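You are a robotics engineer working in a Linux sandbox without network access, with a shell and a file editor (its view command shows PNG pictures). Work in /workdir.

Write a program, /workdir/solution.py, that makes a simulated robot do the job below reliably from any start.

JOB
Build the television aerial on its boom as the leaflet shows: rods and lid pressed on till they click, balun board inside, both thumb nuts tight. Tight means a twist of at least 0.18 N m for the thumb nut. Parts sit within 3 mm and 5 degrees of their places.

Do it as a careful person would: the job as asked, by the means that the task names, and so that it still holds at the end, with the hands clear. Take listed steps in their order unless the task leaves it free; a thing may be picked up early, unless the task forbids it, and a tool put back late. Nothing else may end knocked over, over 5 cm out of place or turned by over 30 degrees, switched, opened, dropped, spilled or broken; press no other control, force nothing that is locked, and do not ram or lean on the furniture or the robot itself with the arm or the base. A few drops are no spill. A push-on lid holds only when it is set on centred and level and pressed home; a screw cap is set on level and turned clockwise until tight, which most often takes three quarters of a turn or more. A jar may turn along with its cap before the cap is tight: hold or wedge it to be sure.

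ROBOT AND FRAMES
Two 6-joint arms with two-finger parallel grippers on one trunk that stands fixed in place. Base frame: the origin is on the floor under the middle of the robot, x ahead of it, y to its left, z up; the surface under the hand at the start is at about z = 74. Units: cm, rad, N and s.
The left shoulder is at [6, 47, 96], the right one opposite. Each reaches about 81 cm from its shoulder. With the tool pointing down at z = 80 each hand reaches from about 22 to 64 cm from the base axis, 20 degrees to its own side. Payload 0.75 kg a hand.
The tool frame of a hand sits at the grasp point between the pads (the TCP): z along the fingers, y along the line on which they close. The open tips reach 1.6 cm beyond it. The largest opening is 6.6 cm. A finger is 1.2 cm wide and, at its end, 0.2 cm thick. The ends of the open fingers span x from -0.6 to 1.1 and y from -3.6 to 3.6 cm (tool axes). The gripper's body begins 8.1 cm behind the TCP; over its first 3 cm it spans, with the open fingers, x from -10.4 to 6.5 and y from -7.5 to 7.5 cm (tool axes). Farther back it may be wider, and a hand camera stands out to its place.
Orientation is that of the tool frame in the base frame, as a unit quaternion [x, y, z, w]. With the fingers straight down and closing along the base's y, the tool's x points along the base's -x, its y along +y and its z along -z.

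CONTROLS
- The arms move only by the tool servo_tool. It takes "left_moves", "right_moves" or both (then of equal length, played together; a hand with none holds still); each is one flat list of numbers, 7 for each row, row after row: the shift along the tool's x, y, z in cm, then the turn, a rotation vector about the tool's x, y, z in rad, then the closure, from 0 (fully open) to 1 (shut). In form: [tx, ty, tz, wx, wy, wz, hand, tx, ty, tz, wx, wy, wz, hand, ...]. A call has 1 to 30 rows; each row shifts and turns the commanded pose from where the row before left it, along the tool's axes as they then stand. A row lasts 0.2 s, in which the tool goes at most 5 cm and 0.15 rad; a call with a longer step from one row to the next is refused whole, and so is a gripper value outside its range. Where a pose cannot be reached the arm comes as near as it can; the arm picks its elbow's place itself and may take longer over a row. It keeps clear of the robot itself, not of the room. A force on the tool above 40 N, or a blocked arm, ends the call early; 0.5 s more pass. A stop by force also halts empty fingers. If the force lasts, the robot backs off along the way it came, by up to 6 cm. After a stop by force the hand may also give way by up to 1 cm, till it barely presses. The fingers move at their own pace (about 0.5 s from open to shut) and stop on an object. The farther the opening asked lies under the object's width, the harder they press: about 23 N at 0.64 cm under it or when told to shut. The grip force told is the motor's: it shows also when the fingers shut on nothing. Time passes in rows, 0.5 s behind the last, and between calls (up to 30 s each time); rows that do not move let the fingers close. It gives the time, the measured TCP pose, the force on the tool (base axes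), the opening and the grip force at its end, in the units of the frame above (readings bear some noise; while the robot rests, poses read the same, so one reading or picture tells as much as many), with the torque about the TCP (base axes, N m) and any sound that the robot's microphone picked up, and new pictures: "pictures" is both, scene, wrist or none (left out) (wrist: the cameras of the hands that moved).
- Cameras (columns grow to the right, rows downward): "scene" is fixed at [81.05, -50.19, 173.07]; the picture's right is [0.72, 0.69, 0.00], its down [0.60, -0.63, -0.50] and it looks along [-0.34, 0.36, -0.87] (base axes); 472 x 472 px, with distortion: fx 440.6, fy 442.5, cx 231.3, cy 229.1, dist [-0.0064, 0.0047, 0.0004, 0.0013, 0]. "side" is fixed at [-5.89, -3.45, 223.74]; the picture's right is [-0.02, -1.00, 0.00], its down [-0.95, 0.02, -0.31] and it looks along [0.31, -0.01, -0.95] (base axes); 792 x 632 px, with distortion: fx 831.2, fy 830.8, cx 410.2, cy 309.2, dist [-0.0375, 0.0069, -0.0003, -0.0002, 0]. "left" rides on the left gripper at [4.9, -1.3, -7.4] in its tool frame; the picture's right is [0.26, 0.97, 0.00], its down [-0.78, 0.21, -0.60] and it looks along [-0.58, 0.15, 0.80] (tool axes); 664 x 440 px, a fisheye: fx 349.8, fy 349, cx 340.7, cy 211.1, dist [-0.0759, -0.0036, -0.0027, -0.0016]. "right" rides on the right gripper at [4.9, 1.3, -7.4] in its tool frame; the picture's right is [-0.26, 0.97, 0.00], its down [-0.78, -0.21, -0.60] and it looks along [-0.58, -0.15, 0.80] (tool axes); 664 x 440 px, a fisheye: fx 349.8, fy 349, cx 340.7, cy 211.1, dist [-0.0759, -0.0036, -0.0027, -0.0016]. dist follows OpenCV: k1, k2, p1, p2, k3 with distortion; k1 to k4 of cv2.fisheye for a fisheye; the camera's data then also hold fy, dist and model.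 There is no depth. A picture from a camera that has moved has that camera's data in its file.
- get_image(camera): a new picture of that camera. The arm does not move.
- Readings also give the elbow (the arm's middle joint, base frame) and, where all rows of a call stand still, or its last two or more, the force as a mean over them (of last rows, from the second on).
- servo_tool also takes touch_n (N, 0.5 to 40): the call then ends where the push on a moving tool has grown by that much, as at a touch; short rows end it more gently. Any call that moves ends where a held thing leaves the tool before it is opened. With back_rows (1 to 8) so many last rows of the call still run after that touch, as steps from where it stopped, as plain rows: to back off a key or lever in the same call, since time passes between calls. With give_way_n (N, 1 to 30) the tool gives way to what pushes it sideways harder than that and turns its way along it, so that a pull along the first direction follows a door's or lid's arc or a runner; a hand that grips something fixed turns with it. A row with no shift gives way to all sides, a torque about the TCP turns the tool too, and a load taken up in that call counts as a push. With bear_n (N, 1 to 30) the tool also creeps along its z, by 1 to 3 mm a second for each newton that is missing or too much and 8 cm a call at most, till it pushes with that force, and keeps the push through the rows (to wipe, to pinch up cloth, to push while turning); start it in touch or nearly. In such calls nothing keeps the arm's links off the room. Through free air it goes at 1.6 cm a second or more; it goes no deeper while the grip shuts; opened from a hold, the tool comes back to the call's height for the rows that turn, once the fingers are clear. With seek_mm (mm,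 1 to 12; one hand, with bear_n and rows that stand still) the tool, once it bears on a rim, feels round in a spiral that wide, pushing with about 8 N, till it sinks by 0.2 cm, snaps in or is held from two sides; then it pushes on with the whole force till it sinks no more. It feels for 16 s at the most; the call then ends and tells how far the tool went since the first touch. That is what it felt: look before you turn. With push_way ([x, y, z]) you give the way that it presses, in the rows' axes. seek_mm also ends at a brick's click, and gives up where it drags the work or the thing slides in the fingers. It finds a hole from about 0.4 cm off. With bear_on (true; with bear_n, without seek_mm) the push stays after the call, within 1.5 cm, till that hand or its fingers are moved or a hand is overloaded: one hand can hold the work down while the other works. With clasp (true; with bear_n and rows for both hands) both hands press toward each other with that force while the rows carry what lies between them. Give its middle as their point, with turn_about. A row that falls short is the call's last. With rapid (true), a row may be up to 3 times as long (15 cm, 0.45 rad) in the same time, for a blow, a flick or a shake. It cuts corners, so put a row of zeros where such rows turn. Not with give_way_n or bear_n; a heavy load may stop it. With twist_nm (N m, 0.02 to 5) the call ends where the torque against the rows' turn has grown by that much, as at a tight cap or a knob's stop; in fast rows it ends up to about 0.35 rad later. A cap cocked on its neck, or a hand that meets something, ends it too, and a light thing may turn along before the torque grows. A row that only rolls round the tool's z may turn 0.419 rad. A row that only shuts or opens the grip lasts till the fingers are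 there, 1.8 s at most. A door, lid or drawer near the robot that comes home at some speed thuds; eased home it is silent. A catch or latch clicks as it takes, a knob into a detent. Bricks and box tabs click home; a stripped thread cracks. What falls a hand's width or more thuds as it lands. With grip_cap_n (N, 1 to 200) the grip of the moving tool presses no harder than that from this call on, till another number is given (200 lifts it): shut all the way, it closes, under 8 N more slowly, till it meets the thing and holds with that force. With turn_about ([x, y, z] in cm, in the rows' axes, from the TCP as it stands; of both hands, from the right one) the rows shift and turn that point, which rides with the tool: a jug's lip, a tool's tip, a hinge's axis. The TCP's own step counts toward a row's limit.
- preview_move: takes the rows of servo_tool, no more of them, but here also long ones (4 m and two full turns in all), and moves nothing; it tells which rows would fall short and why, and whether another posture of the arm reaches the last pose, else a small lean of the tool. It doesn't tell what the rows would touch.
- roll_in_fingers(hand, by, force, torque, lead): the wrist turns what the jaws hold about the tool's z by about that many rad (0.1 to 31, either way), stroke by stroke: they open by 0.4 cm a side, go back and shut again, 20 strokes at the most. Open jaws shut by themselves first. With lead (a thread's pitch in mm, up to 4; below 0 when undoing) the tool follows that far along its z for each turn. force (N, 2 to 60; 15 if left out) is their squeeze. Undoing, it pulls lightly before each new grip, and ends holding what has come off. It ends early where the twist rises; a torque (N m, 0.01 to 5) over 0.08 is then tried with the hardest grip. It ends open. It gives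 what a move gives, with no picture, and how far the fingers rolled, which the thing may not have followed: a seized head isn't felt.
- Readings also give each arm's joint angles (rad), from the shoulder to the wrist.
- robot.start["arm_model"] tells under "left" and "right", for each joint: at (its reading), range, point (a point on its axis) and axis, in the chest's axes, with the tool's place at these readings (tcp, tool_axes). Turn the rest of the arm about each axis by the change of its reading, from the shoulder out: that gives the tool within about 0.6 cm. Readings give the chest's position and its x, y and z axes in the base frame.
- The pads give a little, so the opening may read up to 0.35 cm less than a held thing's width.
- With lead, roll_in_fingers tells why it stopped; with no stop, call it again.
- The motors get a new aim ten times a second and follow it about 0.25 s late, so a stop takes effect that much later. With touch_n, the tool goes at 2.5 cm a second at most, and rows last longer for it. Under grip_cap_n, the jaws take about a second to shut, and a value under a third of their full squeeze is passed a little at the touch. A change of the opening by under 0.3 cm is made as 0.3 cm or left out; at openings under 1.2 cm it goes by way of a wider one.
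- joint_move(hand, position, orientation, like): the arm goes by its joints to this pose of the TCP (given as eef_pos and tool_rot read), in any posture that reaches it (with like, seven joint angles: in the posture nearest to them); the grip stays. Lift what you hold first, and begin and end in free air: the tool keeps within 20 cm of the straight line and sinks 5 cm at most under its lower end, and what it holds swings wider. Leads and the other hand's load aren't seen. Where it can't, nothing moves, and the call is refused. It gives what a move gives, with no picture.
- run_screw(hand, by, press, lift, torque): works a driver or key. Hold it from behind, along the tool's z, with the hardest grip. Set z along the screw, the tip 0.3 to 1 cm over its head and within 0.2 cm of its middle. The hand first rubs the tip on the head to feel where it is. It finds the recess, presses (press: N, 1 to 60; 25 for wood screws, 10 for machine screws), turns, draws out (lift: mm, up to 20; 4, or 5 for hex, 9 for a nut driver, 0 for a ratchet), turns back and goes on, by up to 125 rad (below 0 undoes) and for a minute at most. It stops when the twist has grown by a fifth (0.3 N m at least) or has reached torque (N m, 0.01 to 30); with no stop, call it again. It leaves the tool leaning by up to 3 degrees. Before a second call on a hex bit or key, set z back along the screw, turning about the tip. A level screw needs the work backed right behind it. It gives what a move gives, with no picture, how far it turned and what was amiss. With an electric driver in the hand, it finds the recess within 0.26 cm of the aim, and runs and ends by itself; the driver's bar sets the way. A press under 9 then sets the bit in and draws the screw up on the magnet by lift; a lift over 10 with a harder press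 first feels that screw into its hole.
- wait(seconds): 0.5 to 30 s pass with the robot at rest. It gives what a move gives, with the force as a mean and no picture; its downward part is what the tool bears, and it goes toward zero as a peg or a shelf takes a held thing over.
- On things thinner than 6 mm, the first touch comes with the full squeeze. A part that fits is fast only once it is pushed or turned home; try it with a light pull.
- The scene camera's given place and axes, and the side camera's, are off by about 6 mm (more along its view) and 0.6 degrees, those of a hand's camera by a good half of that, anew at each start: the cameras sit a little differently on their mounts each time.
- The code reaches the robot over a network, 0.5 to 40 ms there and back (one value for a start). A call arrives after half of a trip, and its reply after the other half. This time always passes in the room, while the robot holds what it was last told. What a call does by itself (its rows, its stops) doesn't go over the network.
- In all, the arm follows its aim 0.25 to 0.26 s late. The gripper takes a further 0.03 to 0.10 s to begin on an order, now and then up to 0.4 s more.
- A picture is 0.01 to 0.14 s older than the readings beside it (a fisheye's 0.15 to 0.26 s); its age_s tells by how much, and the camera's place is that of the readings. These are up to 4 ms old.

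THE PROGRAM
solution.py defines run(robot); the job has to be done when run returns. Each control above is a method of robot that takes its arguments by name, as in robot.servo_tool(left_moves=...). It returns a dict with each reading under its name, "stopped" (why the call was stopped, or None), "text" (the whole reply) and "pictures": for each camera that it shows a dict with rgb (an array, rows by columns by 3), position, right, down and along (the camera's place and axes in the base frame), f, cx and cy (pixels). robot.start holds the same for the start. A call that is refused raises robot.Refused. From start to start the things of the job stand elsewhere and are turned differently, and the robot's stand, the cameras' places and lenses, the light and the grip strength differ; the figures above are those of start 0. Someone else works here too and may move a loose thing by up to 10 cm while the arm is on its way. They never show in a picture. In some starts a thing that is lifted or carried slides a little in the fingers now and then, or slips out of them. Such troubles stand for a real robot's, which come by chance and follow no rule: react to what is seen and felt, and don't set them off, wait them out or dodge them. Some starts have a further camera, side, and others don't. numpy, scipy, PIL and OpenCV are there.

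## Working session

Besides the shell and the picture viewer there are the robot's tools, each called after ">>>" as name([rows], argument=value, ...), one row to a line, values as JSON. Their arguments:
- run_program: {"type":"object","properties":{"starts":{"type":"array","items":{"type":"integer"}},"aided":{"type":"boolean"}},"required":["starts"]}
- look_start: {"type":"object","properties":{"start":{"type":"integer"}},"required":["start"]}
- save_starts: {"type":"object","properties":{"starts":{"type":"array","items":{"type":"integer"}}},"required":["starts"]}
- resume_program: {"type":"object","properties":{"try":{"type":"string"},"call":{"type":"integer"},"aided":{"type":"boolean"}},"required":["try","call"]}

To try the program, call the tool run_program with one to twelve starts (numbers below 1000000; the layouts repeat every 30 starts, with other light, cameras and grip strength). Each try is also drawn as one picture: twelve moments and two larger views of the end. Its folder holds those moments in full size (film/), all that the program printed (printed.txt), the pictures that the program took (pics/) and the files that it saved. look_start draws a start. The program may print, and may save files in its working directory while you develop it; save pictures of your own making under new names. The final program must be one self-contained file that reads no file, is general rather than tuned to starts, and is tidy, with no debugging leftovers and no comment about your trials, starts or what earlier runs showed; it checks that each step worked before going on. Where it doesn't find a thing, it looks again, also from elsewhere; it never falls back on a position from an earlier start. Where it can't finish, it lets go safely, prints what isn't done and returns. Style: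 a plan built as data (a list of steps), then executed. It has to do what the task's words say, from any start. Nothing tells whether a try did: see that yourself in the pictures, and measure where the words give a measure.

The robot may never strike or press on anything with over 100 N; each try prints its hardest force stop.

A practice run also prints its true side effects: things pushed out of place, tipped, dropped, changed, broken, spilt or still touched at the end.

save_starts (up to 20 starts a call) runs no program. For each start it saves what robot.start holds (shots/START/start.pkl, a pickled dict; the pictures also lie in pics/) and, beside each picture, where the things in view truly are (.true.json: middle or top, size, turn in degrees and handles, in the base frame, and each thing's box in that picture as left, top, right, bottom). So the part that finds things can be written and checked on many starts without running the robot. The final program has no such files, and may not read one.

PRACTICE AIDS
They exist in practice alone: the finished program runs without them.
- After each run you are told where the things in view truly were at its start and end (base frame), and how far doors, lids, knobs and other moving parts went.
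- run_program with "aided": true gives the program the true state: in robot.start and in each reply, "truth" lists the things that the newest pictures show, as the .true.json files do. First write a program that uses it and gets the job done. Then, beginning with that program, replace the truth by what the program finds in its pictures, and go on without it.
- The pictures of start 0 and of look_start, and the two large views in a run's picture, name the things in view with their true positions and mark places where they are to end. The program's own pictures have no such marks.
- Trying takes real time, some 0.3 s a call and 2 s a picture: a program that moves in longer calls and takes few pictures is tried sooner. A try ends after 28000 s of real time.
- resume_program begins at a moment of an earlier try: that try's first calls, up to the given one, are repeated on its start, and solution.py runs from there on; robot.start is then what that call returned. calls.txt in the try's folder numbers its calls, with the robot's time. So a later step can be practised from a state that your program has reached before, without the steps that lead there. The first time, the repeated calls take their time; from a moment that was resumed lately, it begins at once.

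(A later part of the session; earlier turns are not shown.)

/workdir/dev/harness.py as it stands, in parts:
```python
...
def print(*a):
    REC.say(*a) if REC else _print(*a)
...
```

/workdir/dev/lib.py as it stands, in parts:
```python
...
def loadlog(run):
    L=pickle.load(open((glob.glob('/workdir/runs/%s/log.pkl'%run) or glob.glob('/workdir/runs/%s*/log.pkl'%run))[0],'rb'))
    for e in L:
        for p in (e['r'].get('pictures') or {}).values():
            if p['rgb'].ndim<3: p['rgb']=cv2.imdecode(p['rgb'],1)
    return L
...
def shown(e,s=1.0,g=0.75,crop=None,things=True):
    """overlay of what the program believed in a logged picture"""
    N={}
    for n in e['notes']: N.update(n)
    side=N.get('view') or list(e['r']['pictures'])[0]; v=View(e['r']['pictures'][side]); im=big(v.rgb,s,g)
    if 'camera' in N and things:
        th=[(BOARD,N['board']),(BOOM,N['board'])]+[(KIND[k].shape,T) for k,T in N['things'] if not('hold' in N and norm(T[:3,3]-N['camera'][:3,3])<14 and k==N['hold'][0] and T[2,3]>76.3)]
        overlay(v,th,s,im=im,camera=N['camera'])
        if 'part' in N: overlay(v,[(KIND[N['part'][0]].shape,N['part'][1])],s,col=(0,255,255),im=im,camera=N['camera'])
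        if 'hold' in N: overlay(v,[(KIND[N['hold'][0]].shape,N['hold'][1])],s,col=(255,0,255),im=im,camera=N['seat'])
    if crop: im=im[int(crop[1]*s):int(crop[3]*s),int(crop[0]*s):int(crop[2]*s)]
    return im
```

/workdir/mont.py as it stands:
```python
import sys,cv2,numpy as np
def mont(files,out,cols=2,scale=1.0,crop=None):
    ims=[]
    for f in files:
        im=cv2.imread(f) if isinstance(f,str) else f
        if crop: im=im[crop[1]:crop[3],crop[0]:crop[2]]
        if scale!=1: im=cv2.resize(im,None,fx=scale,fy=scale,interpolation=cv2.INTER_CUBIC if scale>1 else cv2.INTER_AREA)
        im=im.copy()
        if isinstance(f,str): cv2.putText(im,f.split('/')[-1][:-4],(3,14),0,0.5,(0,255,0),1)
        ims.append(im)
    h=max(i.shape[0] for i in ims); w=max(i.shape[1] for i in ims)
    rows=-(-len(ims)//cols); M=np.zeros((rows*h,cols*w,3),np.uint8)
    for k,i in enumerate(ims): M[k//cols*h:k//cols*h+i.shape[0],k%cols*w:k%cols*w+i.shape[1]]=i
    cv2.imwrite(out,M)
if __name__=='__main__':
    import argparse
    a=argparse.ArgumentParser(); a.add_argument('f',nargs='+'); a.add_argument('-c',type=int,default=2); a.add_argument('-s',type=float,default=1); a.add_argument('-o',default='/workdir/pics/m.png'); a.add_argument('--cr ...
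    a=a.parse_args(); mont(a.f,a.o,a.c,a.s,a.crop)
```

>>> run_program(starts=[2,10,12,16], aided=true)

```text
start 2: the program ran to its end; ended at 1737 s after 991 calls; force stops 0; side effects: none; picture: runs/019_start2/film.png
truly, at the start (base frame, cm): dipole middle [50.5, 36.9, 76.2], turned -90.0 degrees; balun board middle [30.9, 48.2, 75.8], turned -38.0 degrees; reflector grid middle [49.0, -32.3, 80.2], turned -90.0 degrees; short director rod middle [32.8, 12.9, 75.7], turned -82.0 degrees; short director rod middle [34.4, 3.6, 75.7], turned 54.0 degrees; short director rod middle [31.0, -13.2, 75.7], turned -62.0 degrees; short director rod middle [50.0, -42.3, 75.7], turned 18.0 degrees; long director rod middle [62.2, 21.1, 75.7], turned -178.0 degrees; long director rod middle [56.5, 18.8, 75.7], turned -9.0 degrees; long director rod middle [61.4, -17.9, 75.7], turned -4.0 degrees; long director rod middle [54.0, -38.0, 76.3], turned 90.0 degrees; dipole lid middle [43.8, 48.2, 76.0], turned -161.0 degrees; thumb nut middle [29.2, -24.6, 76.1], turned 75.0 degrees; thumb nut middle [27.1, -35.3, 75.4], turned -144.0 degrees; aerial boom middle [46.0, 2.5, 80.0], turned -90.0 degrees; blue job board middle [46.0, 2.5, 74.4], turned -90.0 degrees
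truly, at the end (base frame, cm): dipole middle [45.9, -11.6, 83.7], turned -90.0 degrees; balun board middle [45.9, -9.9, 85.2], turned -90.0 degrees; reflector grid middle [45.8, -21.0, 83.5], turned -90.0 degrees; short director rod middle [46.0, 14.1, 83.9], turned 90.0 degrees; short director rod middle [46.1, 23.3, 83.9], turned 90.0 degrees; short director rod middle [46.0, 18.7, 83.9], turned 90.0 degrees; short director rod middle [46.1, 27.9, 83.9], turned 90.0 degrees; long director rod middle [46.0, 9.5, 83.9], turned 90.0 degrees; long director rod middle [46.0, 4.9, 83.9], turned 90.0 degrees; long director rod middle [45.9, 0.3, 83.9], turned 90.0 degrees; long director rod middle [45.9, -4.3, 83.9], turned 90.0 degrees; dipole lid middle [45.9, -10.0, 85.7], turned 90.0 degrees; thumb nut middle [45.8, -23.3, 85.8], turned 55.0 degrees; thumb nut middle [45.9, -14.6, 85.8], turned 127.0 degrees
truly, parts that move: brown mailer right inner wall turns from 90 (shut) to 0 (open) degrees: 0 at the start, 0 to 0 on the way, 0 at the end

start 10: the program ran to its end; ended at 1409 s after 808 calls; force stops 0; side effects: none; picture: runs/019_start10/film.png
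truly, at the start (base frame, cm): dipole middle [50.5, 36.9, 76.2], turned -90.0 degrees; balun board middle [35.8, 48.4, 75.7], turned -164.0 degrees; reflector grid middle [49.0, -32.3, 80.2], turned -90.0 degrees; short director rod middle [37.2, 19.0, 75.7], turned 2.0 degrees; short director rod middle [30.1, 13.0, 75.7], turned -178.0 degrees; short director rod middle [36.2, -12.0, 75.7], turned -20.0 degrees; short director rod middle [33.0, -42.0, 75.7], turned 7.0 degrees; long director rod middle [59.7, 22.5, 76.3], turned 0.0 degrees; long director rod middle [67.2, -22.5, 75.0], turned 0.0 degrees; long director rod middle [55.7, -12.3, 75.7], turned -5.0 degrees; long director rod middle [61.6, -40.7, 75.7], turned -115.0 degrees; dipole lid middle [30.2, 36.1, 76.1], turned 70.0 degrees; thumb nut middle [43.1, -46.4, 75.7], turned -92.0 degrees; thumb nut middle [31.4, -27.4, 76.1], turned 106.0 degrees; aerial boom middle [46.0, 2.5, 80.0], turned -90.0 degrees; blue job board middle [46.0, 2.5, 74.4], turned -90.0 degrees
truly, at the end (base frame, cm): dipole middle [45.9, -11.6, 83.7], turned -90.0 degrees; balun board middle [45.8, -10.1, 85.2], turned 90.0 degrees; reflector grid middle [45.8, -21.1, 83.5], turned -91.0 degrees; short director rod middle [46.0, 23.3, 83.9], turned 90.0 degrees; short director rod middle [46.1, 27.9, 83.9], turned 90.0 degrees; short director rod middle [46.0, 14.1, 83.9], turned 90.0 degrees; short director rod middle [46.0, 18.7, 83.9], turned 90.0 degrees; long director rod middle [46.0, 9.5, 83.9], turned -90.0 degrees; long director rod middle [46.0, 4.9, 83.9], turned 89.0 degrees; long director rod middle [45.9, 0.3, 83.9], turned 90.0 degrees; long director rod middle [45.9, -4.3, 83.9], turned 90.0 degrees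; dipole lid middle [45.9, -10.0, 85.7], turned -90.0 degrees; thumb nut middle [45.8, -23.3, 85.8], turned 82.0 degrees; thumb nut middle [45.9, -14.6, 85.8], turned 35.0 degrees

start 12: the program ran to its end; ended at 583 s after 341 calls; force stops 0; side effects: none; picture: runs/019_start12/film.png
truly, at the start (base frame, cm): dipole middle [50.5, 36.9, 76.2], turned -90.0 degrees; balun board middle [50.3, 48.7, 75.7], turned 47.0 degrees; reflector grid middle [49.0, -32.3, 80.2], turned -90.0 degrees; short director rod middle [34.7, 19.9, 75.7], turned -50.0 degrees; short director rod middle [33.7, -1.3, 75.7], turned 161.0 degrees; short director rod middle [38.9, 5.3, 75.7], turned 177.0 degrees; short director rod middle [52.9, -43.1, 75.5], turned -89.0 degrees; long director rod middle [57.2, 26.0, 75.7], turned -51.0 degrees; long director rod middle [56.1, 9.9, 75.7], turned 149.0 degrees; long director rod middle [55.3, -6.3, 75.7], turned 167.0 degrees; long director rod middle [54.0, -38.0, 76.3], turned 90.0 degrees; dipole lid middle [30.8, 45.1, 76.1], turned 32.0 degrees; thumb nut middle [25.9, -25.1, 75.7], turned 163.0 degrees; thumb nut middle [37.6, -13.4, 76.1], turned -47.0 degrees; aerial boom middle [46.0, 2.5, 80.0], turned -90.0 degrees; blue job board middle [46.0, 2.5, 74.4], turned -90.0 degrees
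truly, at the end (base frame, cm): dipole middle [50.5, 36.9, 76.2], turned -90.0 degrees; balun board middle [50.3, 48.8, 75.6], turned 48.0 degrees; reflector grid middle [49.0, -32.4, 80.2], turned -90.0 degrees; short director rod middle [34.7, 19.9, 75.7], turned -50.0 degrees; short director rod middle [33.7, -1.3, 75.7], turned 161.0 degrees; short director rod middle [34.3, 10.1, 76.3], turned 135.0 degrees; short director rod middle [52.9, -43.1, 75.5], turned -90.0 degrees; long director rod middle [57.2, 26.0, 75.7], turned -52.0 degrees; long director rod middle [37.4, 32.3, 75.7], turned 102.0 degrees; long director rod middle [55.3, -6.3, 75.7], turned 166.0 degrees; long director rod middle [54.0, -38.0, 76.3], turned 90.0 degrees; dipole lid middle [30.8, 45.1, 76.1], turned 32.0 degrees; thumb nut middle [25.9, -25.1, 75.7], turned 163.0 degrees; thumb nut middle [32.5, -36.4, 76.5], turned 90.0 degrees

start 16: the program ran to its end; ended at 889 s after 401 calls; force stops 0; side effects: none; picture: runs/019_start16/film.png
truly, at the start (base frame, cm): dipole middle [50.5, 36.9, 76.2], turned -90.0 degrees; balun board middle [50.8, 47.1, 75.9], turned 129.0 degrees; reflector grid middle [49.0, -32.3, 80.2], turned -90.0 degrees; short director rod middle [28.3, 26.0, 75.6], turned 166.0 degrees; short director rod middle [27.6, 0.8, 75.3], turned 180.0 degrees; short director rod middle [38.7, -15.1, 75.7], turned 179.0 degrees; short director rod middle [29.9, -40.9, 75.7], turned -35.0 degrees; long director rod middle [67.0, 27.2, 75.0], turned -6.0 degrees; long director rod middle [54.1, 0.2, 75.7], turned 9.0 degrees; long director rod middle [59.9, -20.1, 75.7], turned 10.0 degrees; long director rod middle [54.0, -38.0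, 76.3], turned 90.0 degrees; dipole lid middle [44.0, 48.7, 75.9], turned 176.0 degrees; thumb nut middle [40.1, -44.2, 75.3], turned -97.0 degrees; thumb nut middle [42.5, -38.9, 76.1], turned 30.0 degrees; aerial boom middle [46.0, 2.5, 80.0], turned -90.0 degrees; blue job board middle [46.0, 2.5, 74.4], turned -90.0 degrees
truly, at the end (base frame, cm): dipole middle [50.5, 36.9, 76.2], turned -90.0 degrees; balun board middle [50.8, 47.1, 75.9], turned 129.0 degrees; reflector grid middle [49.0, -32.4, 80.2], turned -90.0 degrees; short director rod middle [46.0, 18.8, 83.9], turned 90.0 degrees; short director rod middle [46.0, 23.4, 83.9], turned 90.0 degrees; short director rod middle [46.0, 14.2, 83.9], turned 90.0 degrees; short director rod middle [46.0, 28.0, 83.9], turned 90.0 degrees; long director rod middle [67.0, 27.2, 75.0], turned -6.0 degrees; long director rod middle [46.0, 9.6, 83.9], turned 90.0 degrees; long director rod middle [46.0, 0.4, 83.9], turned 90.0 degrees; long director rod middle [46.0, -4.2, 83.9], turned -90.0 degrees; dipole lid middle [44.0, 48.8, 75.9], turned 177.0 degrees; thumb nut middle [40.1, -44.2, 75.3], turned -97.0 degrees; thumb nut middle [42.5, -38.5, 76.1], turned 86.0 degrees
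```

```bash
cd /workdir; cat /tmp/dry2.txt | cut -c1-330; cat runs/019_start12/trace.txt | cut -c1-170 | head -120
```

```text
15 sim 1042 cpu 117 34 sL11 lL33m tL00 sR00 sL00* sL45 sL00* sR54 sL00* sL54 sL45 sL00* lR22* lR22 lL54 lL00* lL22m lR54 lR33* lR45 lR00 lL54 lL11* dL22 dR00* tL36 tR00* bL11 bR00* lL11 lR00* rR00* tR54 tR00* []
20 sim 1004 cpu 110 33 lL11m sL54 sL00* sR00 sR45 sL00* sR00 sL54 sL00* sR00 sR54 sR00 sL54 sL00* lR11* lR33* lL45 lL00* lL22m lL54 lL11* dL22 dR00* tR11 tL45 tL00 tR00* bR11* lL11 lR00* rR00* tR54 tR00* []
21 sim 1010 cpu 111 34 lL11 tR11 lR33ms12 sL45 sL00* sR45 sL11* sL11 sL54 sL00* sR11 sL54 sL00* lL45 lR22* lR54 lR11* lR11 lL54 lL11* lR11 lR54 lR33* dL44 dR00* tR63 tR00* bL11 bR00* lL00 lR11* rR00* tR54 tR00* []
22 sim 947 cpu 77 29 tR11 lL33ms12 sL45 sL00* sR45 sL00* sR36 sL00* sR00 sL54 sL11* lR00* lR11* lL45 lR11* lR44m lR22* dL11 dR44 dR00* tL45 tR00* bL00 bR00* lL00 lR11* rR00* tR63 tR00* []
23 sim 456 cpu 128 25 sL00 sL54 sL00* sL11 sL54 sL00* sR00 sL54 sL00* sR00 sL54 sL00* lR11* lL00* lR22 lR54 lR33* ROOM ROOM ROOM ROOM ROOM ROOM ROOM ROOM ['press on the four long rods: no way to bring a long rod to its place', 'press on the four long rods: no way to bring a long rod to its place', 'press on the four long rods: n
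24 sim 1022 cpu 91 35 lL33 tR00 lR00 sL45 sL00* sL54 sL00* sL54 sL00* sR54 sL22m sL45 sL11* lR54 lR00* lR45 lR00* lR55m lR11* lR11 lL54 lL33* dL11 dL44 dR11* tR54 tR00* bL11 bR00* lL00 lR11* rR00* tR33 tR54 tR00* []
25 sim 1097 cpu 99 38 lR22ms-48 sR22 lR11m lL11m sR54 sR44* sR00 sL54 sL00* sR00 sL54 sL00* sR36 sR00 sR54 sR00 sL00* lR00* lR45 lR00* lR11 lR54 lR11* lL54 lR22* dL22 dR11 dR00* tR54 tR00* bL00 bR00* lL00 lR11* rR00* tR11 tR54 tR00* []
26 sim 989 cpu 82 34 lR22 tR00 lL11m sL54 sL11* sR54 sL11* sR00 sR54 sL00* sR11 sR54 sR44* lR54 lR00* lL45 lR00* lR54 lR11* lR11 lR54 lR22* dL11 dR33 dR00* tR54 tR00* bL00 bR00* lL00 lR11* rR00* tR54 tR00* []
28 sim 898 cpu 65 29 lL11m sL22* sL54 sL00* sL54 sL00* sR00 sL54 sL00* lL00* lR22m lR22* lL45 lL11* lR00 lR45 lR33* dL22 dR44 dR00* tR45 tR00* bL11 bR00* lL00 lR00* rR00* tR54 tR00* []
29 sim 1018 cpu 81 34 lL22 sR11 sL11* sR54 sL00* sR00 sR45 sL00* sL11 sL54 sL00* lR11* lL54 lL00* lR11 lR54 lR33* lR22 lL54 lL11* dL00 dL22 dR11* tR00 tR54 tR00* bL11 bR00* lL00 lR00* rR00* tR11 tR54 tR00* []
9 sim 1026 cpu 79 33 sL54 tR11 lL22ms12 tL45 sL00* sR00 sL11* sR00 sR45 sL00* sL00 sL54 sL00* lR11* lR54 lL00* lR22 lR54 lR33* lL11m lL54 lR44* dL22 dR00* tL11 tR00* bL11 bR00* lL11 lR11* rR00* tL45 tR00* []
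19 sim 976 cpu 81 30 lR22 sL36 sL00* sR45 sL00* sR54 sL11* sR36 sR22* lR00* lR00 lR54 lR00* lR00 lR54 lR00* lL55m lR11* dL11 dR33 dR00* tR45 tR00* bL11 bR00* lL00 lR11* rR00* tR45 tR00* []
0 sim 1038 cpu 82 34 lL11 lR33ms36 sL45 tR11 sL00* sR45 sL00* sR45 sL00* sR00 sL54 sL00* lR22* lR54 lR11* lL45 lL11* lR00 lR54 lR33* dL00 dL44 dR00* tL45 tL00 tR00* bL00 bR11* lL11 lR11* rR00* tL11 tL45 tR00* ['press on the four long rods: no free way']
1 sim 957 cpu 85 31 lL33m tR54 sL54 sL00* sL54 sL00* sR45 sL00* sL36 sL00* lL00* lR00 lR54 lR22* lL11 lR54 lR33* lR11ms-24 lL54 lL11* dL00 dL44 dR00* tR00* bL11 bR00* lL00 lR00* rR00* tR54 tR00* []
2 sim 996 cpu 73 32 lL54 lL00 sL45 sL11* sR54 sL11* sR00 sL54 sL00* sR11 sL54 sL00* lL00* lR11* lL54 lL11* lR22 lR54 lR33* dL22 dR00* tR00 tL45 tL11 tR00* bL11 bR00* lL11 lR00* rR00* tR55 tR00* []
3 sim 987 cpu 85 33 tR00 lR22ms-12 sR54 sL00* sL00 sL54 sL00* sR00 sL54 sL11* sR00 sR45 sR22* lR00* lR44* lR00 lR54 lR00* lR00 lR54 lR11* dL22 dR22* tR54 tR00* bL11 bR00* lL00 lR11* rR00* tR00 tR54 tR00* []
4 sim 564 cpu 128 30 tR45 sL11 sL45 sL00* sR00 sL54 sL00* sR00 sL54 sL00* sL45 sR22 sL54 sL11* lL33m lR00* lR00 lR54 lR00* lR00 lR54 lR11* ROOM ROOM ROOM ROOM ROOM ROOM ROOM ROOM ['press on the four long rods: no way to bring a long rod to its place', 'press on the four long rods: no way to bring a long rod to its place', 'press
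5 sim 982 cpu 73 32 lL11 tR11 sR45 sL00* sR45 sL00* sR11 sR54 sR44* sL11 sL54 sL00* lR45 lR00* lL45 lR00* lL44m lR11* lR00 lR54 lR22* dL00 dL44 dR11* tL45 tR00* bR22* lL00 lR11* rR00* tR54 tR00* []
6 sim 1013 cpu 62 33 lL11m sR00 sL11* sL54 sL00* sR45 sL00* sR00 sR45 sL11* lL45 lR22* lL44m lR33* lR33 lL54 lL22* lR22 lR54 lR44* dL11 dL44 dR11* tR00* bL22 bL11 bR00* lL22 lR00* rR00* tR00 tR54 tR00* []
7 sim 1003 cpu 70 33 lR44m sL45 sL00* sL54 sL00* sR45 sL11* sR00 sL45 sL22* lR00* lL55m lR11* lR00 lR54 lR33* lR00 lR54 lR44* dL11 dR22 dR00* tR00 tR63 tR00* bL11 bR00* lL11 lR11* rR00* tR11 tR54 tR00* []
8 sim 919 cpu 59 28 tR11 sL00* sL00* sR00 sL00* sR00 sL54 sL00* lR00* lL11 lL11* lR00 lR54 lR11* lR22ms24 lR54 lR33* dL33 dR00* tL36 tR00* bL22 bR00* lL00 lR11* rR00* tR54 tR00* []
11 sim 1022 cpu 78 34 tR11 lL11 sL54 sL00* sR45 sL11* sR00 sL54 sL00* sL00m sL54 sL00* lL45 lL00* lR36 lR22* lR00 lR54 lR33* lR00ms-24 lL54 lL11* dL22 dR00* tL45 tR00* bL11 bR00* lL00 lR00* rR00* tR22 tL45 tR00* []
12 sim 989 cpu 85 34 lL33ms24 lL00 tL45 sL54 sL00* sR45 sL00* sL36 sL00* sL00 sL54 sL00* lR11* lL54 lL00* lR00 lR54 lR33* lR11m lL54 lL11* dL22 dR00* tL11 tR00* bL11 bR00* lL00 lR00* rR00* tR00* tR54 tR63 tR00* []
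13 sim 993 cpu 75 33 lL11 sR45 sR44* sR45 sR00 sL11* sL54 sR22 sL00* sR00 sL54 sL00* lR00* lL54 lR00* lR44m lR11* lR22 lR54 lR22* dL00 dL44 dR11* tR00 tR54 tR00* bR22* lR22 lR00* rR00* tR11 tR54 tR00* []
14 sim 1058 cpu 85 36 lL44 lL11 sL54 sL00* sR45 sL11* sR00 sR45 sL00* sR00 sL54 sL00* lL45 lL00* lL54 lL11* lR00 lR54 lR22* lR00 lR54 lR33* dL22 dR00* tR00 tL45 tL11 tR00* bL11 bR00* lL00 lR00* rR00* tR45 tR54 tR00* []
18 40 calibrated left 1405 6 [0.62 2.93 0.6 ] [-0.42  0.73 -0.23  2.12  2.67 -0.33]
33 79 calibrated right 1819 6 [0.3  1.93 0.19] [-0.97  1.46  0.05  4.5   1.01 -0.38]
34 86 stock 14
34 86 PICK long rod left at [58. 12.] lean 20 19 w 2.6 to [38. 33. 76.]
36 120   reg 42 [-1.5 -3.6 -2.5|0.4 -0.3 0.1]
36 120   exact True [0.4 -0.1 -0.2|-0.1 -0.8 0.1] sup 0.95 fill 0.98 n 177
46 133   hold [-0.1 2.3 -0.2|-0.0 -0.0 0.2] sup 0.91 fill 0.95 n 208 w 2.5
46 133   reg 163 [-1.3 -2.7 -1.6|0.1 0.5 0.0]
49 137 PICK thumb nut right at [ 39. -12.] lean 39 50 w 2.56 to [ 32. -34.  75.]
52 172   exact True [1.1 2.6 -0.8|-0.8 -0.7 0.0] sup 0.82 fill 0.89 n 60
61 186   hold [0.3 0.2 -0.2|0.1 -0.1 0.1] sup 0.90 fill 0.84 n 57 w 2.39
66 192 PICK short rod left at [40.  8.] lean 50 39 w 2.6 to [34. 15. 75.]
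69 207   reg 196 [-0.4 -4.3 -2.2|-0.0 -0.0 -0.2]
69 207   exact True [1.3 -2.2 -1.5|-0.5 0.7 0.2] sup 0.76 fill 0.87 n 152
78 222   hold [-1.0 0.1 -0.2|0.0 0.6 0.4] sup 0.67 fill 0.93 n 161 w 2.48
78 222   reg 30 [-2.9 -0.3 -1.7|0.3 -0.2 0.1]
83 227 PICK short rod left at [34. 15.] lean 0 0 w 1.8 to [46. 31. 82.]
85 233   exact True [-0.8 0.5 -1.1|-0.2 0.1 -0.4] sup 0.97 fill 0.93 n 116
95 245   hold [2.8 0.9 -1.9|0.8 1.4 -0.2] sup 0.57 fill 0.84 n 145 w 1.69
101 250 above [1.5 -0.8 16.6|-0.2 0.3 -0.2]
102 251 below [0.2 -2.2 6.8|-0.3 0.1 0.1] [-0.9 -1.2  3. ]
104 254 press 6 [-0.3 -1.7 5.9|-0.0 -0.1 0.2] [-1.3, 0.39, 12.99]
105 255 press 14 [-0.1 -1.4 5.8|0.0 -0.1 0.2] [-0.03, 0.02, 18.14]
106 257 press 20 [-0.2 -1.4 5.8|0.0 -0.1 0.2] [-0.58, 0.26, 22.96]
107 258 press 27 [-0.2 -1.4 5.7|0.0 -0.1 0.2] [-0.12, 0.45, 30.15]
108 259 press 34 [-0.1 -1.2 5.7|0.1 -0.2 0.2] [0.03, 0.32, 34.92]
109 261 press on the four short rods: the short rod does not click
110 262   hold [-2.4 1.3 3.4|-0.4 -0.9 1.3] sup 0.84 fill 0.93 n 138 w 1.68
112 267   hold [-0.1 0.0 0.2|-0.3 -0.1 0.1] sup 0.86 fill 0.94 n 138 w 1.68
116 272 PICK short rod left at [34. 13.] lean 0 0 w 1.8 to [46. 26. 82.]
118 275   exact True [1.7 0.2 -1.1|-0.2 0.1 0.1] sup 0.97 fill 0.94 n 114
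126 285   hold [0.5 1.9 -0.3|0.2 0.8 1.9] sup 0.86 fill 0.91 n 139 w 1.72
132 289 above [0.7 1.0 16.2|0.3 -0.0 -0.0]
133 291 below [-0.4 -0.2 6.5|0.2 -0.2 0.1] [-0.8 -0.6  1.1]
135 294 press 6 [-0.3 0.1 2.7|-0.2 -0.0 -0.0] [-0.8, 0.91, 12.9]
136 295 press 14 [-0.2 0.2 2.5|-0.1 -0.1 -0.0] [0.7, 0.09, 19.27]
137 296 press 20 [-0.4 0.1 2.1|-0.1 -0.1 -0.0] [0.01, 0.38, 24.2]
138 298 press 27 [-0.3 0.3 2.0|-0.0 -0.1 -0.0] [0.42, 0.77, 31.3]
139 299 press 34 [-0.3 0.3 1.9|-0.1 -0.1 -0.0] [-2.52, 1.62, 34.13]
140 301 press on the four short rods: the short rod does not click
141 301   hold [-0.5 0.1 0.9|-0.1 -0.3 -0.1] sup 0.86 fill 0.91 n 138 w 1.72
143 306   hold [-0.3 0.1 0.5|-0.1 -0.2 0.2] sup 0.87 fill 0.93 n 137 w 1.72
146 310 PICK short rod left at [34. 13.] lean 0 0 w 1.8 to [46. 21. 82.]
148 312   exact True [1.5 -0.8 -1.1|-0.2 -0.0 0.1] sup 0.96 fill 0.94 n 113
154 321   hold [-0.7 2.1 2.2|-0.2 -0.2 0.1] sup 0.84 fill 0.94 n 137 w 1.69
160 325 above [0.5 1.2 16.1|0.3 -0.3 -0.1]
161 327 below [1.1 0.7 7.8|0.1 -0.1 -0.2] [ 0.4 -0.9  0.9]
163 330 press 6 [1.5 1.2 5.9|0.2 -0.3 -0.2] [-0.32, -0.18, 9.65]
164 331 press 14 [1.6 1.2 5.8|0.2 -0.3 -0.2] [2.06, -1.01, 15.74]
165 332 press 20 [1.4 1.2 5.7|0.3 -0.3 0.2] [2.54, -1.98, 20.02]
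166 334 press 27 [1.3 1.1 2.9|0.2 -0.2 0.3] [3.41, -2.61, 22.78]
167 335 press 34 [1.1 0.8 1.0|0.1 -0.1 0.2] [3.51, -2.63, 33.33]
168 337 press on the four short rods: the short rod does not click
169 337   hold [-0.8 0.3 -3.7|1.0 0.5 0.8] sup 0.85 fill 0.92 n 141 w 1.68
171 342   hold [0.0 -0.0 -0.0|0.2 -0.0 -0.0] sup 0.81 fill 0.94 n 141 w 1.68
174 346 PICK short rod left at [34. 12.] lean 0 0 w 1.8 to [46. 17. 82.]
176 349   exact True [1.6 -0.8 -1.2|-0.1 0.2 0.3] sup 0.95 fill 0.95 n 115
182 357   hold [-0.8 2.1 2.1|-0.3 -0.2 0.4] sup 0.83 fill 0.93 n 136 w 1.68
188 362 above [0.4 1.0 17.0|0.2 -0.0 0.0]
189 363 below [-2.0 -0.3 6.0|-0.2 0.1 0.4] [-0.6  1.3  1.2]
191 366 press 6 [-0.8 0.5 0.3|0.1 0.1 0.1] [1.66, -1.22, 11.37]
192 367 press 14 [-0.5 0.7 0.2|0.2 0.1 0.1] [1.9, -0.89, 18.76]
193 368 press 20 [-0.6 0.7 0.1|0.2 0.1 0.1] [-0.12, 0.03, 23.25]
194 370 press 27 [-0.4 1.0 0.0|0.2 0.0 0.1] [1.93, -1.1, 30.26]
195 371 press 34 [-1.0 1.3 -0.6|0.2 0.1 0.1] [-0.24, 0.52, 33.87]
196 373 press on the four short rods: the short rod does not click
197 374   hold [-0.1 0.0 0.1|-0.3 -0.1 0.1] sup 0.87 fill 0.94 n 137 w 1.68
199 378   hold [-0.1 -0.0 0.1|-0.2 -0.1 0.2] sup 0.88 fill 0.94 n 137 w 1.68
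202 382 PICK short rod left at [34. 13.] lean 0 0 w 1.8 to [46. 17. 82.]
204 390   exact True [3.5 0.1 -0.5|0.2 0.4 -0.0] sup 0.92 fill 0.93 n 118
212 400   hold [-1.2 1.8 0.7|-0.4 0.0 0.8] sup 0.83 fill 0.92 n 140 w 1.68
212 400   reg 316 [-1.8 -2.6 -0.7|0.1 -0.1 -0.0]
216 403 above [0.4 0.3 16.4|0.1 -0.1 0.1]
217 405 below [0.5 -1.0 8.5|-0.3 -0.1 0.2] [-0.7 -0.6  2. ]
219 407 press 6 [1.0 -0.9 1.1|-0.0 -0.2 0.2] [0.77, -1.64, 9.69]
220 409 press 14 [1.4 -0.7 1.1|0.1 -0.2 0.0] [0.11, -0.9, 16.84]
221 410 press 20 [1.5 -0.6 1.0|0.1 -0.2 0.0] [0.01, -0.36, 22.76]
222 411 press 27 [1.4 -0.8 0.8|0.1 -0.2 0.0] [-0.79, -0.01, 28.55]
223 413 press 34 [1.2 -0.9 0.1|0.1 -0.1 0.0] [-1.11, 0.77, 33.55]
224 414 press on the four short rods: the short rod does not click
225 415   hold [-0.2 0.0 0.4|-0.2 -0.3 0.1] sup 0.87 fill 0.92 n 139 w 1.68
227 420   hold [-0.1 0.0 0.1|-0.0 -0.2 -0.0] sup 0.89 fill 0.91 n 139 w 1.68
230 424 PICK short rod left at [34. 13.] lean 0 0 w 1.8 to [46. 21. 82.]
232 427   exact True [0.4 0.6 -0.2|0.1 0.1 -0.3] sup 0.90 fill 0.91 n 116
239 436   hold [-1.2 1.7 1.0|-0.1 0.0 0.4] sup 0.81 fill 0.93 n 138 w 1.68
244 440 above [-0.3 0.2 16.4|0.2 -0.2 0.1]
245 442 below [0.9 1.5 12.5|0.5 -0.4 0.1] [0.2 1.1 9.8]
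246 446 felt [1.7 2.4 12.5|0.7 -0.5 0.2] [ 5.7 -3.4  0.8]
247 449 felt [1.7 2.8 12.6|0.5 -0.6 0.4] [ 5.1 -2.9  0.1]
249 451   hold [-0.2 0.1 0.4|0.1 -1.0 0.4] sup 0.91 fill 0.95 n 139 w 1.68
255 456 above [0.6 -0.7 16.0|-0.0 -0.1 0.1]
256 458 below [-2.8 -0.5 10.5|-0.1 0.2 0.2] [-2.2  0.5  6.2]
257 461 felt [1.7 -1.6 6.4|-0.3 0.3 -0.3] [ 4.8 -4.2 -0.9]
259 464 press 6 [0.9 -1.8 2.1|-0.1 0.0 -0.1] [-0.27, -0.75, 9.62]
260 465 press 14 [1.1 -1.6 2.0|0.0 0.0 -0.2] [0.25, -1.25, 16.16]
261 467 press 20 [1.0 -1.3 1.4|0.0 0.1 -0.2] [1.26, -1.94, 23.19]
262 468 press 27 [1.0 -1.6 1.0|-0.0 -0.0 -0.2] [0.8, -0.7, 30.82]
263 469 press 34 [1.0 -1.6 0.9|-0.0 -0.0 -0.2] [-0.02, -0.37, 36.39]
264 471 press on the four short rods: the short rod does not click
265 472   hold [0.0 -0.0 -0.0|0.0 -0.2 0.1] sup 0.88 fill 0.95 n 139 w 1.68
267 477   hold [-0.1 0.0 0.2|-0.1 0.0 0.1] sup 0.89 fill 0.94 n 138 w 1.68
271 482 PICK short rod left at [34. 13.] lean 0 0 w 1.8 to [46. 26. 82.]
273 485   exact True [-0.9 0.5 -0.5|0.3 0.0 0.2] sup 0.92 fill 0.95 n 117
279 494   hold [-0.1 1.3 0.3|-0.2 -0.1 0.4] sup 0.85 fill 0.91 n 134 w 1.68
285 499 above [-0.2 1.8 17.1|0.1 -0.1 0.2]
286 501 below [1.2 -0.7 7.7|0.2 0.0 -0.2] [ 0.4 -0.2  1.6]
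288 503 press 6 [0.1 -0.7 1.7|0.1 0.0 0.0] [-1.44, 0.28, 8.55]
289 505 press 14 [0.2 -0.5 1.6|0.2 -0.2 0.0] [-0.54, -0.41, 18.22]
290 506 press 20 [0.3 -0.4 1.0|0.2 -0.2 0.0] [-1.02, 0.2, 22.83]
291 507 press 27 [0.3 -0.6 1.1|0.1 -0.1 0.0] [-0.86, -0.09, 28.0]
292 509 press 34 [0.2 -0.7 0.5|0.0 -0.1 -0.0] [0.11, -0.21, 33.26]
293 510 press on the four short rods: the short rod does not click
294 511   hold [-0.3 0.2 0.5|-0.0 -0.1 0.2] sup 0.83 fill 0.92 n 137 w 1.68
296 516   hold [-0.3 0.1 0.5|-0.0 -0.1 0.2] sup 0.89 fill 0.95 n 138 w 1.68
301 522 PICK short rod left at [34. 13.] lean 0 0 w 1.8 to [46. 31. 82.]
303 525   exact True [-0.7 0.8 -0.3|0.3 -0.0 0.1] sup 0.93 fill 0.95 n 113
312 537   hold [-0.8 1.5 1.9|-0.3 -0.6 0.6] sup 0.94 fill 0.92 n 137 w 1.68
318 541 above [0.2 0.5 16.8|0.1 -0.1 0.2]
319 543 below [0.1 2.2 12.4|0.4 -0.4 0.2] [-2.9  0.2  8.5]
320 547 felt [0.6 3.2 12.7|0.7 -0.2 -0.2] [ 4.1 -1.5  3.3]
```

```bash
cd /workdir; grep -v "^[0-9]* [0-9]* \(press\|above\|below\|  reg\)" runs/019_start16/trace.txt | cut -c1-150 | head -130; grep "press on" runs/019_start16/trace.txt
```

```text
18 39 calibrated left 1025 6 [-2.33  3.31 -0.06] [ 0.85 -0.24  0.2  -3.81 -0.81 -3.42]
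33 78 calibrated right 1712 6 [-2.34  3.29  0.17] [ 0.16  0.71  0.11 -0.41 -0.85  2.48]
34 85 stock 12
38 107 stock 12
42 118 stock 12
47 132 stock 12
52 146 stock 12
57 159 stock 14
57 159 PICK long rod left at [65. 29.] lean 25 29 w 0.8 to [30. 40. 76.]
59 177   exact False [0.0 0.0 0.0|0.0 0.0 0.0] sup 0.48 fill 0.54 n 100
63 186 stock 14
63 186 PICK long rod left at [65. 29.] lean 18 19 w 0.8 to [30. 40. 76.]
65 201   exact True [-23.4 8.6 18.7|114.7 -2.2 136.4] sup 0.62 fill 0.65 n 88
65 201 PICK long rod left at [51.  3.] lean 30 29 w 0.8 to [30. 40. 76.]
67 236   exact True [0.5 0.2 0.3|-0.5 -0.4 -0.4] sup 0.93 fill 0.95 n 96
77 251   hold [1.8 0.2 1.5|0.2 0.9 -0.7] sup 0.77 fill 0.74 n 110 w 0.66
80 255 PICK short rod right at [ 27. -37.] lean 42 49 w 2.6 to [37.  4. 75.]
83 289   exact True [1.5 -0.6 -0.0|-0.7 -1.1 -0.1] sup 0.87 fill 0.81 n 139
88 300   hold [0.2 0.1 1.2|0.0 0.1 -0.2] sup 0.86 fill 0.85 n 118 w 2.51
92 306 PICK short rod left at [37.  4.] lean 9 9 w 1.8 to [44. 32. 82.]
95 316   exact True [-0.1 0.8 0.1|-0.0 0.2 0.6] sup 0.81 fill 0.94 n 126
102 327   hold [-0.8 0.1 0.7|-0.0 0.2 0.0] sup 0.93 fill 0.91 n 135 w 1.68
109 335 SOUND heard snap
113 339 FITTED [-0.4 0.3 -0.3|0.1 1.0 0.0] (np.float64(0.963790752113403), np.float64(134.98530309977778), np.float64(0.9374466671571753))
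113 339 PICK short rod left at [24.  4.] lean 29 59 w 2.6 to [32. 15. 75.]
115 346   exact True [3.5 1.2 3.0|1.2 -14.8 0.8] sup 0.88 fill 0.84 n 142
115 346 PICK short rod left at [24.  4.] lean 34 39 w 2.6 to [32. 18. 75.]
117 354   exact False [0.0 0.0 0.0|0.0 0.0 0.0] sup 0.36 fill 0.81 n 138
121 364 stock 14
121 364 PICK short rod left at [24.  4.] lean 35 39 w 2.6 to [32. 18. 75.]
124 375   exact True [1.0 -4.7 -1.6|-10.1 -2.7 -5.0] sup 0.82 fill 0.76 n 142
135 393   hold [1.9 -0.0 -2.4|3.1 0.5 -1.5] sup 0.94 fill 0.90 n 167 w 2.53
138 398 PICK short rod left at [32. 18.] lean 0 0 w 1.8 to [44. 27. 82.]
140 404   exact True [-0.3 0.9 -1.6|-0.1 0.8 0.1] sup 0.94 fill 0.94 n 124
145 411   hold [0.0 0.1 0.8|0.1 0.1 0.0] sup 0.94 fill 0.91 n 138 w 1.68
152 419 SOUND heard snap
156 424 FITTED [-0.7 0.2 -0.4|-0.0 1.0 0.1] (np.float64(0.9614850721937281), np.float64(136.28596732077384), np.float64(0.9367278916463107))
156 424 PICK short rod right at [ 38. -12.] lean 49 39 w 2.6 to [32. 18. 75.]
159 433   exact False [0.0 0.0 0.0|0.0 0.0 0.0] sup 0.20 fill 0.14 n 134
163 444 stock 14
163 444 PICK short rod right at [35. -5.] lean 0 0 w 2.6 to [ 36. -21.  76.]
166 461   exact True [-0.8 1.1 -0.5|1.0 0.5 0.4] sup 0.75 fill 0.93 n 154
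173 470   hold [-0.6 0.1 0.3|-0.3 0.4 -0.4] sup 0.89 fill 0.94 n 139 w 2.51
178 476 PICK short rod right at [ 36. -21.] lean 40 49 w 2.6 to [35.  7. 75.]
180 481   exact True [-0.4 0.8 0.3|0.9 0.4 -0.1] sup 0.86 fill 0.93 n 140
185 492   hold [-0.2 0.1 1.1|0.1 -0.1 0.2] sup 0.88 fill 0.83 n 102 w 2.51
190 498 PICK short rod left at [35.  8.] lean 0 0 w 1.8 to [44. 18. 82.]
193 508   exact True [-0.4 1.7 -1.0|0.1 0.2 -0.5] sup 0.89 fill 0.91 n 124
201 520   hold [-0.9 0.0 0.5|-0.3 -0.1 -0.0] sup 0.94 fill 0.89 n 137 w 1.68
207 528 SOUND heard snap
211 532 FITTED [0.1 -0.0 -0.5|0.0 -0.7 0.0] (np.float64(0.8787214184860274), np.float64(132.3597088511391), np.float64(0.900099509461543))
211 532 PICK short rod left at [28. 29.] lean 12 20 w 2.6 to [37.  8. 76.]
213 545   exact True [-0.8 -0.4 -0.6|-0.1 5.4 -2.5] sup 0.89 fill 0.77 n 160
213 545 PICK short rod left at [28. 29.] lean 8 30 w 2.6 to [30. 13. 76.]
216 561   exact True [-0.3 0.1 0.5|-0.2 -2.0 1.0] sup 0.84 fill 0.83 n 155
223 576   hold [-0.9 0.0 -0.1|-0.1 -1.9 0.0] sup 0.88 fill 0.84 n 156 w 2.51
226 580 PICK short rod left at [30. 13.] lean 9 9 w 2.6 to [37.  4. 76.]
229 590   exact True [-0.5 -0.1 -0.9|0.4 0.8 -0.2] sup 0.85 fill 0.94 n 172
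236 603   hold [0.2 0.1 0.5|-0.1 1.4 -0.3] sup 0.90 fill 0.95 n 198 w 2.51
241 608 PICK short rod left at [37.  4.] lean 49 39 w 2.6 to [30. 15. 75.]
243 613   exact True [1.0 -0.6 -0.7|-0.3 0.7 -0.2] sup 0.69 fill 0.87 n 146
249 626   hold [0.1 0.0 -0.1|0.1 0.7 -0.1] sup 0.93 fill 0.88 n 166 w 2.51
252 630 PICK short rod left at [30. 15.] lean 0 0 w 1.8 to [44. 22. 82.]
254 636   exact True [-0.9 1.5 -1.5|-0.4 0.6 -0.4] sup 0.92 fill 0.91 n 123
261 646   hold [-0.6 0.1 0.6|0.1 0.1 0.0] sup 0.82 fill 0.88 n 138 w 1.68
271 656 SOUND heard snap
275 660 FITTED [-0.6 0.3 -0.7|0.2 1.0 -0.0] (np.float64(0.9170529814836524), np.float64(135.17916060019851), np.float64(0.9225675248038137))
275 660 PICK long rod right at [ 52. -35.] lean 10 9 w 1.8 to [44. -1. 82.]
278 667   exact True [0.7 -0.2 -0.3|-0.2 0.0 0.0] sup 0.91 fill 0.95 n 121
289 683   hold [0.1 0.0 -0.1|0.2 -0.2 0.1] sup 0.89 fill 0.96 n 137 w 1.68
299 694 SOUND heard snap
303 699 FITTED [0.4 -0.2 -0.2|-0.4 0.9 0.1] (np.float64(0.8391351915427331), np.float64(135.69974983955342), np.float64(0.9149733084458893))
303 699 PICK long rod left at [30. 40.] lean 30 59 w 2.6 to [30.  3. 75.]
306 710   exact True [0.2 1.8 -0.5|1.9 -0.1 0.4] sup 0.62 fill 0.56 n 169
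314 724   hold [0.0 -0.0 0.0|0.1 0.7 -0.2] sup 0.83 fill 0.84 n 148 w 2.52
319 729 PICK long rod left at [30.  3.] lean 0 0 w 1.8 to [44. 13. 82.]
322 738   exact True [0.4 0.9 -1.8|-0.2 0.1 -0.8] sup 0.89 fill 0.79 n 129
330 748   hold [-1.2 0.0 0.3|-0.3 -0.0 0.2] sup 0.82 fill 0.87 n 142 w 1.68
340 759 SOUND heard snap
344 763 FITTED [-0.2 0.5 -1.1|0.1 0.4 0.3] (np.float64(0.8910233136191134), np.float64(134.1044718379846), np.float64(0.8980392670820153))
344 763 PICK long rod right at [ 56. -17.] lean 10 10 w 2.6 to [ 35. -15.  76.]
347 773   exact True [-0.3 0.7 -0.1|-0.2 -0.1 -0.1] sup 0.89 fill 0.93 n 161
358 789   hold [-1.8 0.2 -0.3|0.0 0.5 -0.2] sup 0.85 fill 0.78 n 149 w 2.51
363 794 PICK long rod right at [ 35. -15.] lean 49 39 w 2.6 to [30. -6. 75.]
366 806   exact True [0.9 -1.1 -1.1|0.2 -0.2 0.1] sup 0.77 fill 0.87 n 171
373 818   hold [-0.1 0.2 0.2|-0.0 -0.4 0.1] sup 0.92 fill 0.85 n 181 w 2.51
378 825 PICK long rod right at [30. -6.] lean 30 30 w 1.8 to [44.  4. 82.]
380 832   exact True [-3.7 1.3 -1.8|-0.1 -0.5 -0.9] sup 0.97 fill 0.84 n 117
386 840   hold [-0.5 0.1 0.4|0.1 -0.0 -0.0] sup 0.85 fill 0.89 n 131 w 1.68
396 851 SOUND heard snap
400 855 FITTED [0.6 0.7 -0.8|0.5 -0.6 0.2] (np.float64(0.9143851654833511), np.float64(122.6955407257829), np.float64(0.8739187040413122))
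400 855 Not done: press on the four long rods; set the dipole on its stud; tighten the dipole's thumb nut; lay the balun board in; press on the lid; s
59 177 press on the four short rods: the long rod is not where it lay
65 201 press on the four short rods: the long rod lies differently
115 346 press on the four short rods: the short rod lies differently
117 354 press on the four short rods: the short rod is not where it lay
159 433 press on the four short rods: the short rod is not where it lay
213 545 press on the four short rods: the short rod lies differently
400 855 press on the four long rods: no way to bring a long rod to its place
400 855 press on the four long rods: no way to bring a long rod to its place
400 855 press on the four long rods: no way to bring a long rod to its place
400 855 press on the four long rods: no way to bring a long rod to its place
400 855 press on the four long rods: no way to bring a long rod to its place
400 855 press on the four long rods: no way to bring a long rod to its place
400 855 press on the four long rods: no way to bring a long rod to its place
400 855 press on the four long rods: no way to bring a long rod to its place
400 855 Not done: press on the four long rods; set the dipole on its stud; tighten the dipole's thumb nut; lay the balun board in; press on the lid; set the reflector on its stud; tighten the reflector's thumb nut
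```

```bash
cd /workdir; export OMP_NUM_THREADS=1; cat dev/multi.py dev/tr.py; sed -i "s/th=\[(BOARD,N\['board'\]),(BOOM,N\['board'\])\]/th=[(BOARD,N['board']),(BOOM,N['board'])]/" dev/lib.py; python3 dev/multi.py 019_start12:95,110,182,197 s=1.3 c=2; python3 - <<'EOF'
__name__='x'; exec(open('/workdir/dev/lib.py').read())
L=loadlog('019_start12')
for i in range(186,199):
    r=L[i]['r']; print(i,L[i]['call'],len(L[i]['args'].get('left_moves',[]))//7,r['left_eef_pos'],r['left_ft_force'],r['left_width'],r.get('heard'),r['stopped'])
print(L[195]['r']['text'])
for t in L[197]['r'].get('truth',[]): print(t)
EOF
```

```text
# multi.py RUN:call,call RUN:call ... [s=scale] [c=cols] [raw] [crop=x0,y0,x1,y1]
exec(open('/workdir/dev/lib.py').read())
O=dict(a.split('=') for a in sys.argv[1:] if '=' in a); ims=[]
for a in sys.argv[1:]:
    if ':' not in a: continue
    run,calls=a.split(':'); L=loadlog(run); off=int(O.get('off',0))
    for i in map(int,calls.split(',')):
        im=shown(L[i-off],float(O.get('s',1)),crop='crop' in O and list(map(int,O['crop'].split(','))),things='raw' not in sys.argv).copy(); cv2.putText(im,'%s %d'%(run,i),(5,20),0,0.5,(255,255,255),2); ims.append(im)
mont(ims,'/workdir/pics/m.png',int(O.get('c',2)))
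# tr.py RUN [from] [to] [-q]: compact trace
import sys,re,glob
a=[x for x in sys.argv[1:] if x!='-q']; lo=int(a[1]) if len(a)>1 else 0; hi=int(a[2]) if len(a)>2 else 10**6; last=''
for f in sorted(glob.glob('/workdir/runs/%s/trace.txt'%a[0]) or glob.glob('/workdir/runs/%s*/trace.txt'%a[0])):
    print('==',f.split('/')[-2])
    for l in open(f):
        l=re.sub(r'np.float64\((-?\d+\.\d{0,2})\d*\)',r'\1',l.rstrip()).replace('-0.0','0').replace('0.0 ','0 '); w=l.split()
        if w and w[0].isdigit() and not lo<=int(w[0])<=hi: continue
        if len(w)>2 and w[2]=='stock' and w[2:]==last: continue
        last=w[2:]
        if '-q' in sys.argv and len(w)>2 and (w[2] in('PICK','above','below','press','reg','calibrated','SOUND','FITTED','stroke') and ':' not in l or w[2] in('exact','hold') and w[3] not in('False','None')): continue
        print(l[:260])
186 servo_tool 1 [46.53, 13.59, 86.62] [4.6, -3.4, -0.5] 1.68 None None
187 servo_tool 1 [46.39, 13.63, 86.46] [4.3, -4.3, -0.4] 1.68 None None
188 servo_tool 1 [46.55, 13.49, 86.75] [-0.2, 0.1, -3.5] 1.68 None None
189 servo_tool 5 [46.43, 13.7, 85.66] [-0.6, 1.3, 1.2] 1.68 None None
190 servo_tool 4 [46.51, 13.6, 85.09] [2.0, -1.2, 6.8] 1.68 None None
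191 servo_tool 4 [46.51, 13.6, 85.08] [1.7, -1.3, 12.9] 1.68 None None
192 servo_tool 4 [46.52, 13.59, 85.06] [1.8, -1.0, 18.8] 1.68 None None
193 servo_tool 4 [46.52, 13.6, 85.04] [-1.1, -0.1, 23.1] 1.68 None None
194 servo_tool 4 [46.54, 13.59, 85.01] [1.7, -0.8, 30.7] 1.68 None None
195 servo_tool 4 [46.54, 13.59, 85.0] [-0.3, 1.7, 34.4] 1.68 None None
196 servo_tool 6 [46.42, 13.63, 87.46] [0.3, -0.1, -2.1] 1.68 None None
197 servo_tool 1 [46.43, 13.62, 87.49] [-0.6, -0.6, -2.4] 1.68 None None
198 servo_tool 10 [34.05, 9.6, 79.74] [-2.5, 3.2, 0.4] 1.68 None None
t: 371.2
left_eef_pos: [46.54, 13.59, 85.0]
left_tool_rot: [0.004, 1.0, -0.001, 0.024]
left_ft_force: [-0.3, 1.7, 34.4]
left_mean force: [-0.24, 0.52, 33.87]
left_wrist_torque: [0.33, 0.19, 0.02]
left_width: 1.68
left_grip_force: 33.2
left_joint angles: [0.7, 0.688, 0.0, 1.239, -0.031, 1.176, 0.705]
left_elbow: [24.1, 31.8, 115.4]
right_eef_pos: [29.86, -49.98, 105.76]
right_tool_rot: [-0.007, 0.999, -0.047, 0.017]
right_ft_force: [-0.1, 0.0, -0.1]
right_mean force: [-0.03, -0.02, 0.16]
right_wrist_torque: [0.03, -0.01, -0.02]
right_width: 3.98
right_grip_force: 0.0
right_joint angles: [-0.047, -0.419, 0.0, 1.997, -0.093, 1.527, -0.059]
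right_elbow: [-0.79, -46.67, 125.8]
left joints allow a turn about the tool's z of: [3.665, -2.269]
chest position: [-0.05, -0.02, 96.0]
chest axes: [[1.0, 0.0, 0.0005], [0.0, 1.0, 0.0002], [-0.0005, -0.0002, 1.0]]
{'name': 'dipole', 'centre': [50.5, 36.9, 76.2], 'size': [8.2, 22.6, 2.8], 'yaw': -90.0, 'tilt': 0, 'foot_top_z': [74.8, 77.6]}
{'name': 'balun board', 'centre': [50.3, 48.7, 75.7], 'size': [3.5, 4.3, 2.2], 'yaw': 47.0, 'tilt': 12, 'foot_top_z': [74.0, 77.3]}
{'name': 'reflector grid', 'centre': [49.0, -32.4, 80.2], 'size': [6.7, 24.0, 10.9], 'yaw': -90.0, 'tilt': 0, 'foot_top_z': [74.8, 85.7]}
{'name': 'short director rod', 'centre': [34.7, 19.9, 75.7], 'size': [1.8, 12.5, 3.1], 'yaw': -50.0, 'tilt': 90, 'foot_top_z': [74.8, 76.6]}
{'name': 'short director rod', 'centre': [33.7, -1.3, 75.7], 'size': [1.8, 12.5, 3.1], 'yaw': 161.0, 'tilt': 90, 'foot_top_z': [74.8, 76.6]}
{'name': 'short director rod', 'centre': [46.0, 14.2, 86.4], 'size': [1.8, 12.5, 3.1], 'yaw': 90.0, 'tilt': 0, 'foot_top_z': [84.8, 87.9]}
{'name': 'short director rod', 'centre': [52.9, -43.1, 75.5], 'size': [1.8, 12.5, 3.1], 'yaw': -89.0, 'tilt': 116, 'foot_top_z': [74.0, 77.0]}
{'name': 'long director rod', 'centre': [57.2, 26.0, 75.7], 'size': [1.8, 14.8, 3.1], 'yaw': -52.0, 'tilt': 90, 'foot_top_z': [74.8, 76.6]}
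{'name': 'long director rod', 'centre': [37.4, 32.3, 75.7], 'size': [1.8, 14.8, 3.1], 'yaw': 101.0, 'tilt': 90, 'foot_top_z': [74.8, 76.6]}
{'name': 'long director rod', 'centre': [55.3, -6.3, 75.7], 'size': [1.8, 14.8, 3.1], 'yaw': 167.0, 'tilt': 90, 'foot_top_z': [74.8, 76.6]}
{'name': 'long director rod', 'centre': [54.0, -38.0, 76.3], 'size': [1.8, 14.8, 3.1], 'yaw': 90.0, 'tilt': 0, 'foot_top_z': [74.8, 77.9]}
{'name': 'dipole lid', 'centre': [30.8, 45.1, 76.1], 'size': [5.0, 5.8, 2.6], 'yaw': 32.0, 'tilt': 0, 'foot_top_z': [74.8, 77.4]}
{'name': 'thumb nut', 'centre': [25.9, -25.1, 75.7], 'size': [2.6, 2.6, 3.4], 'yaw': 163.0, 'tilt': 180, 'foot_top_z': [74.0, 77.4]}
{'name': 'thumb nut', 'centre': [32.5, -36.4, 76.5], 'size': [2.6, 2.6, 3.4], 'yaw': 90.0, 'tilt': 0, 'foot_top_z': [74.8, 78.2]}
{'name': 'aerial boom', 'centre': [46.0, 2.5, 80.0], 'size': [55.2, 8.0, 10.5], 'yaw': -90.0, 'tilt': 0, 'foot_top_z': [74.8, 85.3]}
{'name': 'blue job board', 'centre': [46.0, 2.5, 74.4], 'size': [90.0, 34.0, 0.8], 'yaw': -90.0, 'tilt': 0, 'foot_top_z': [74.0, 74.8]}
```

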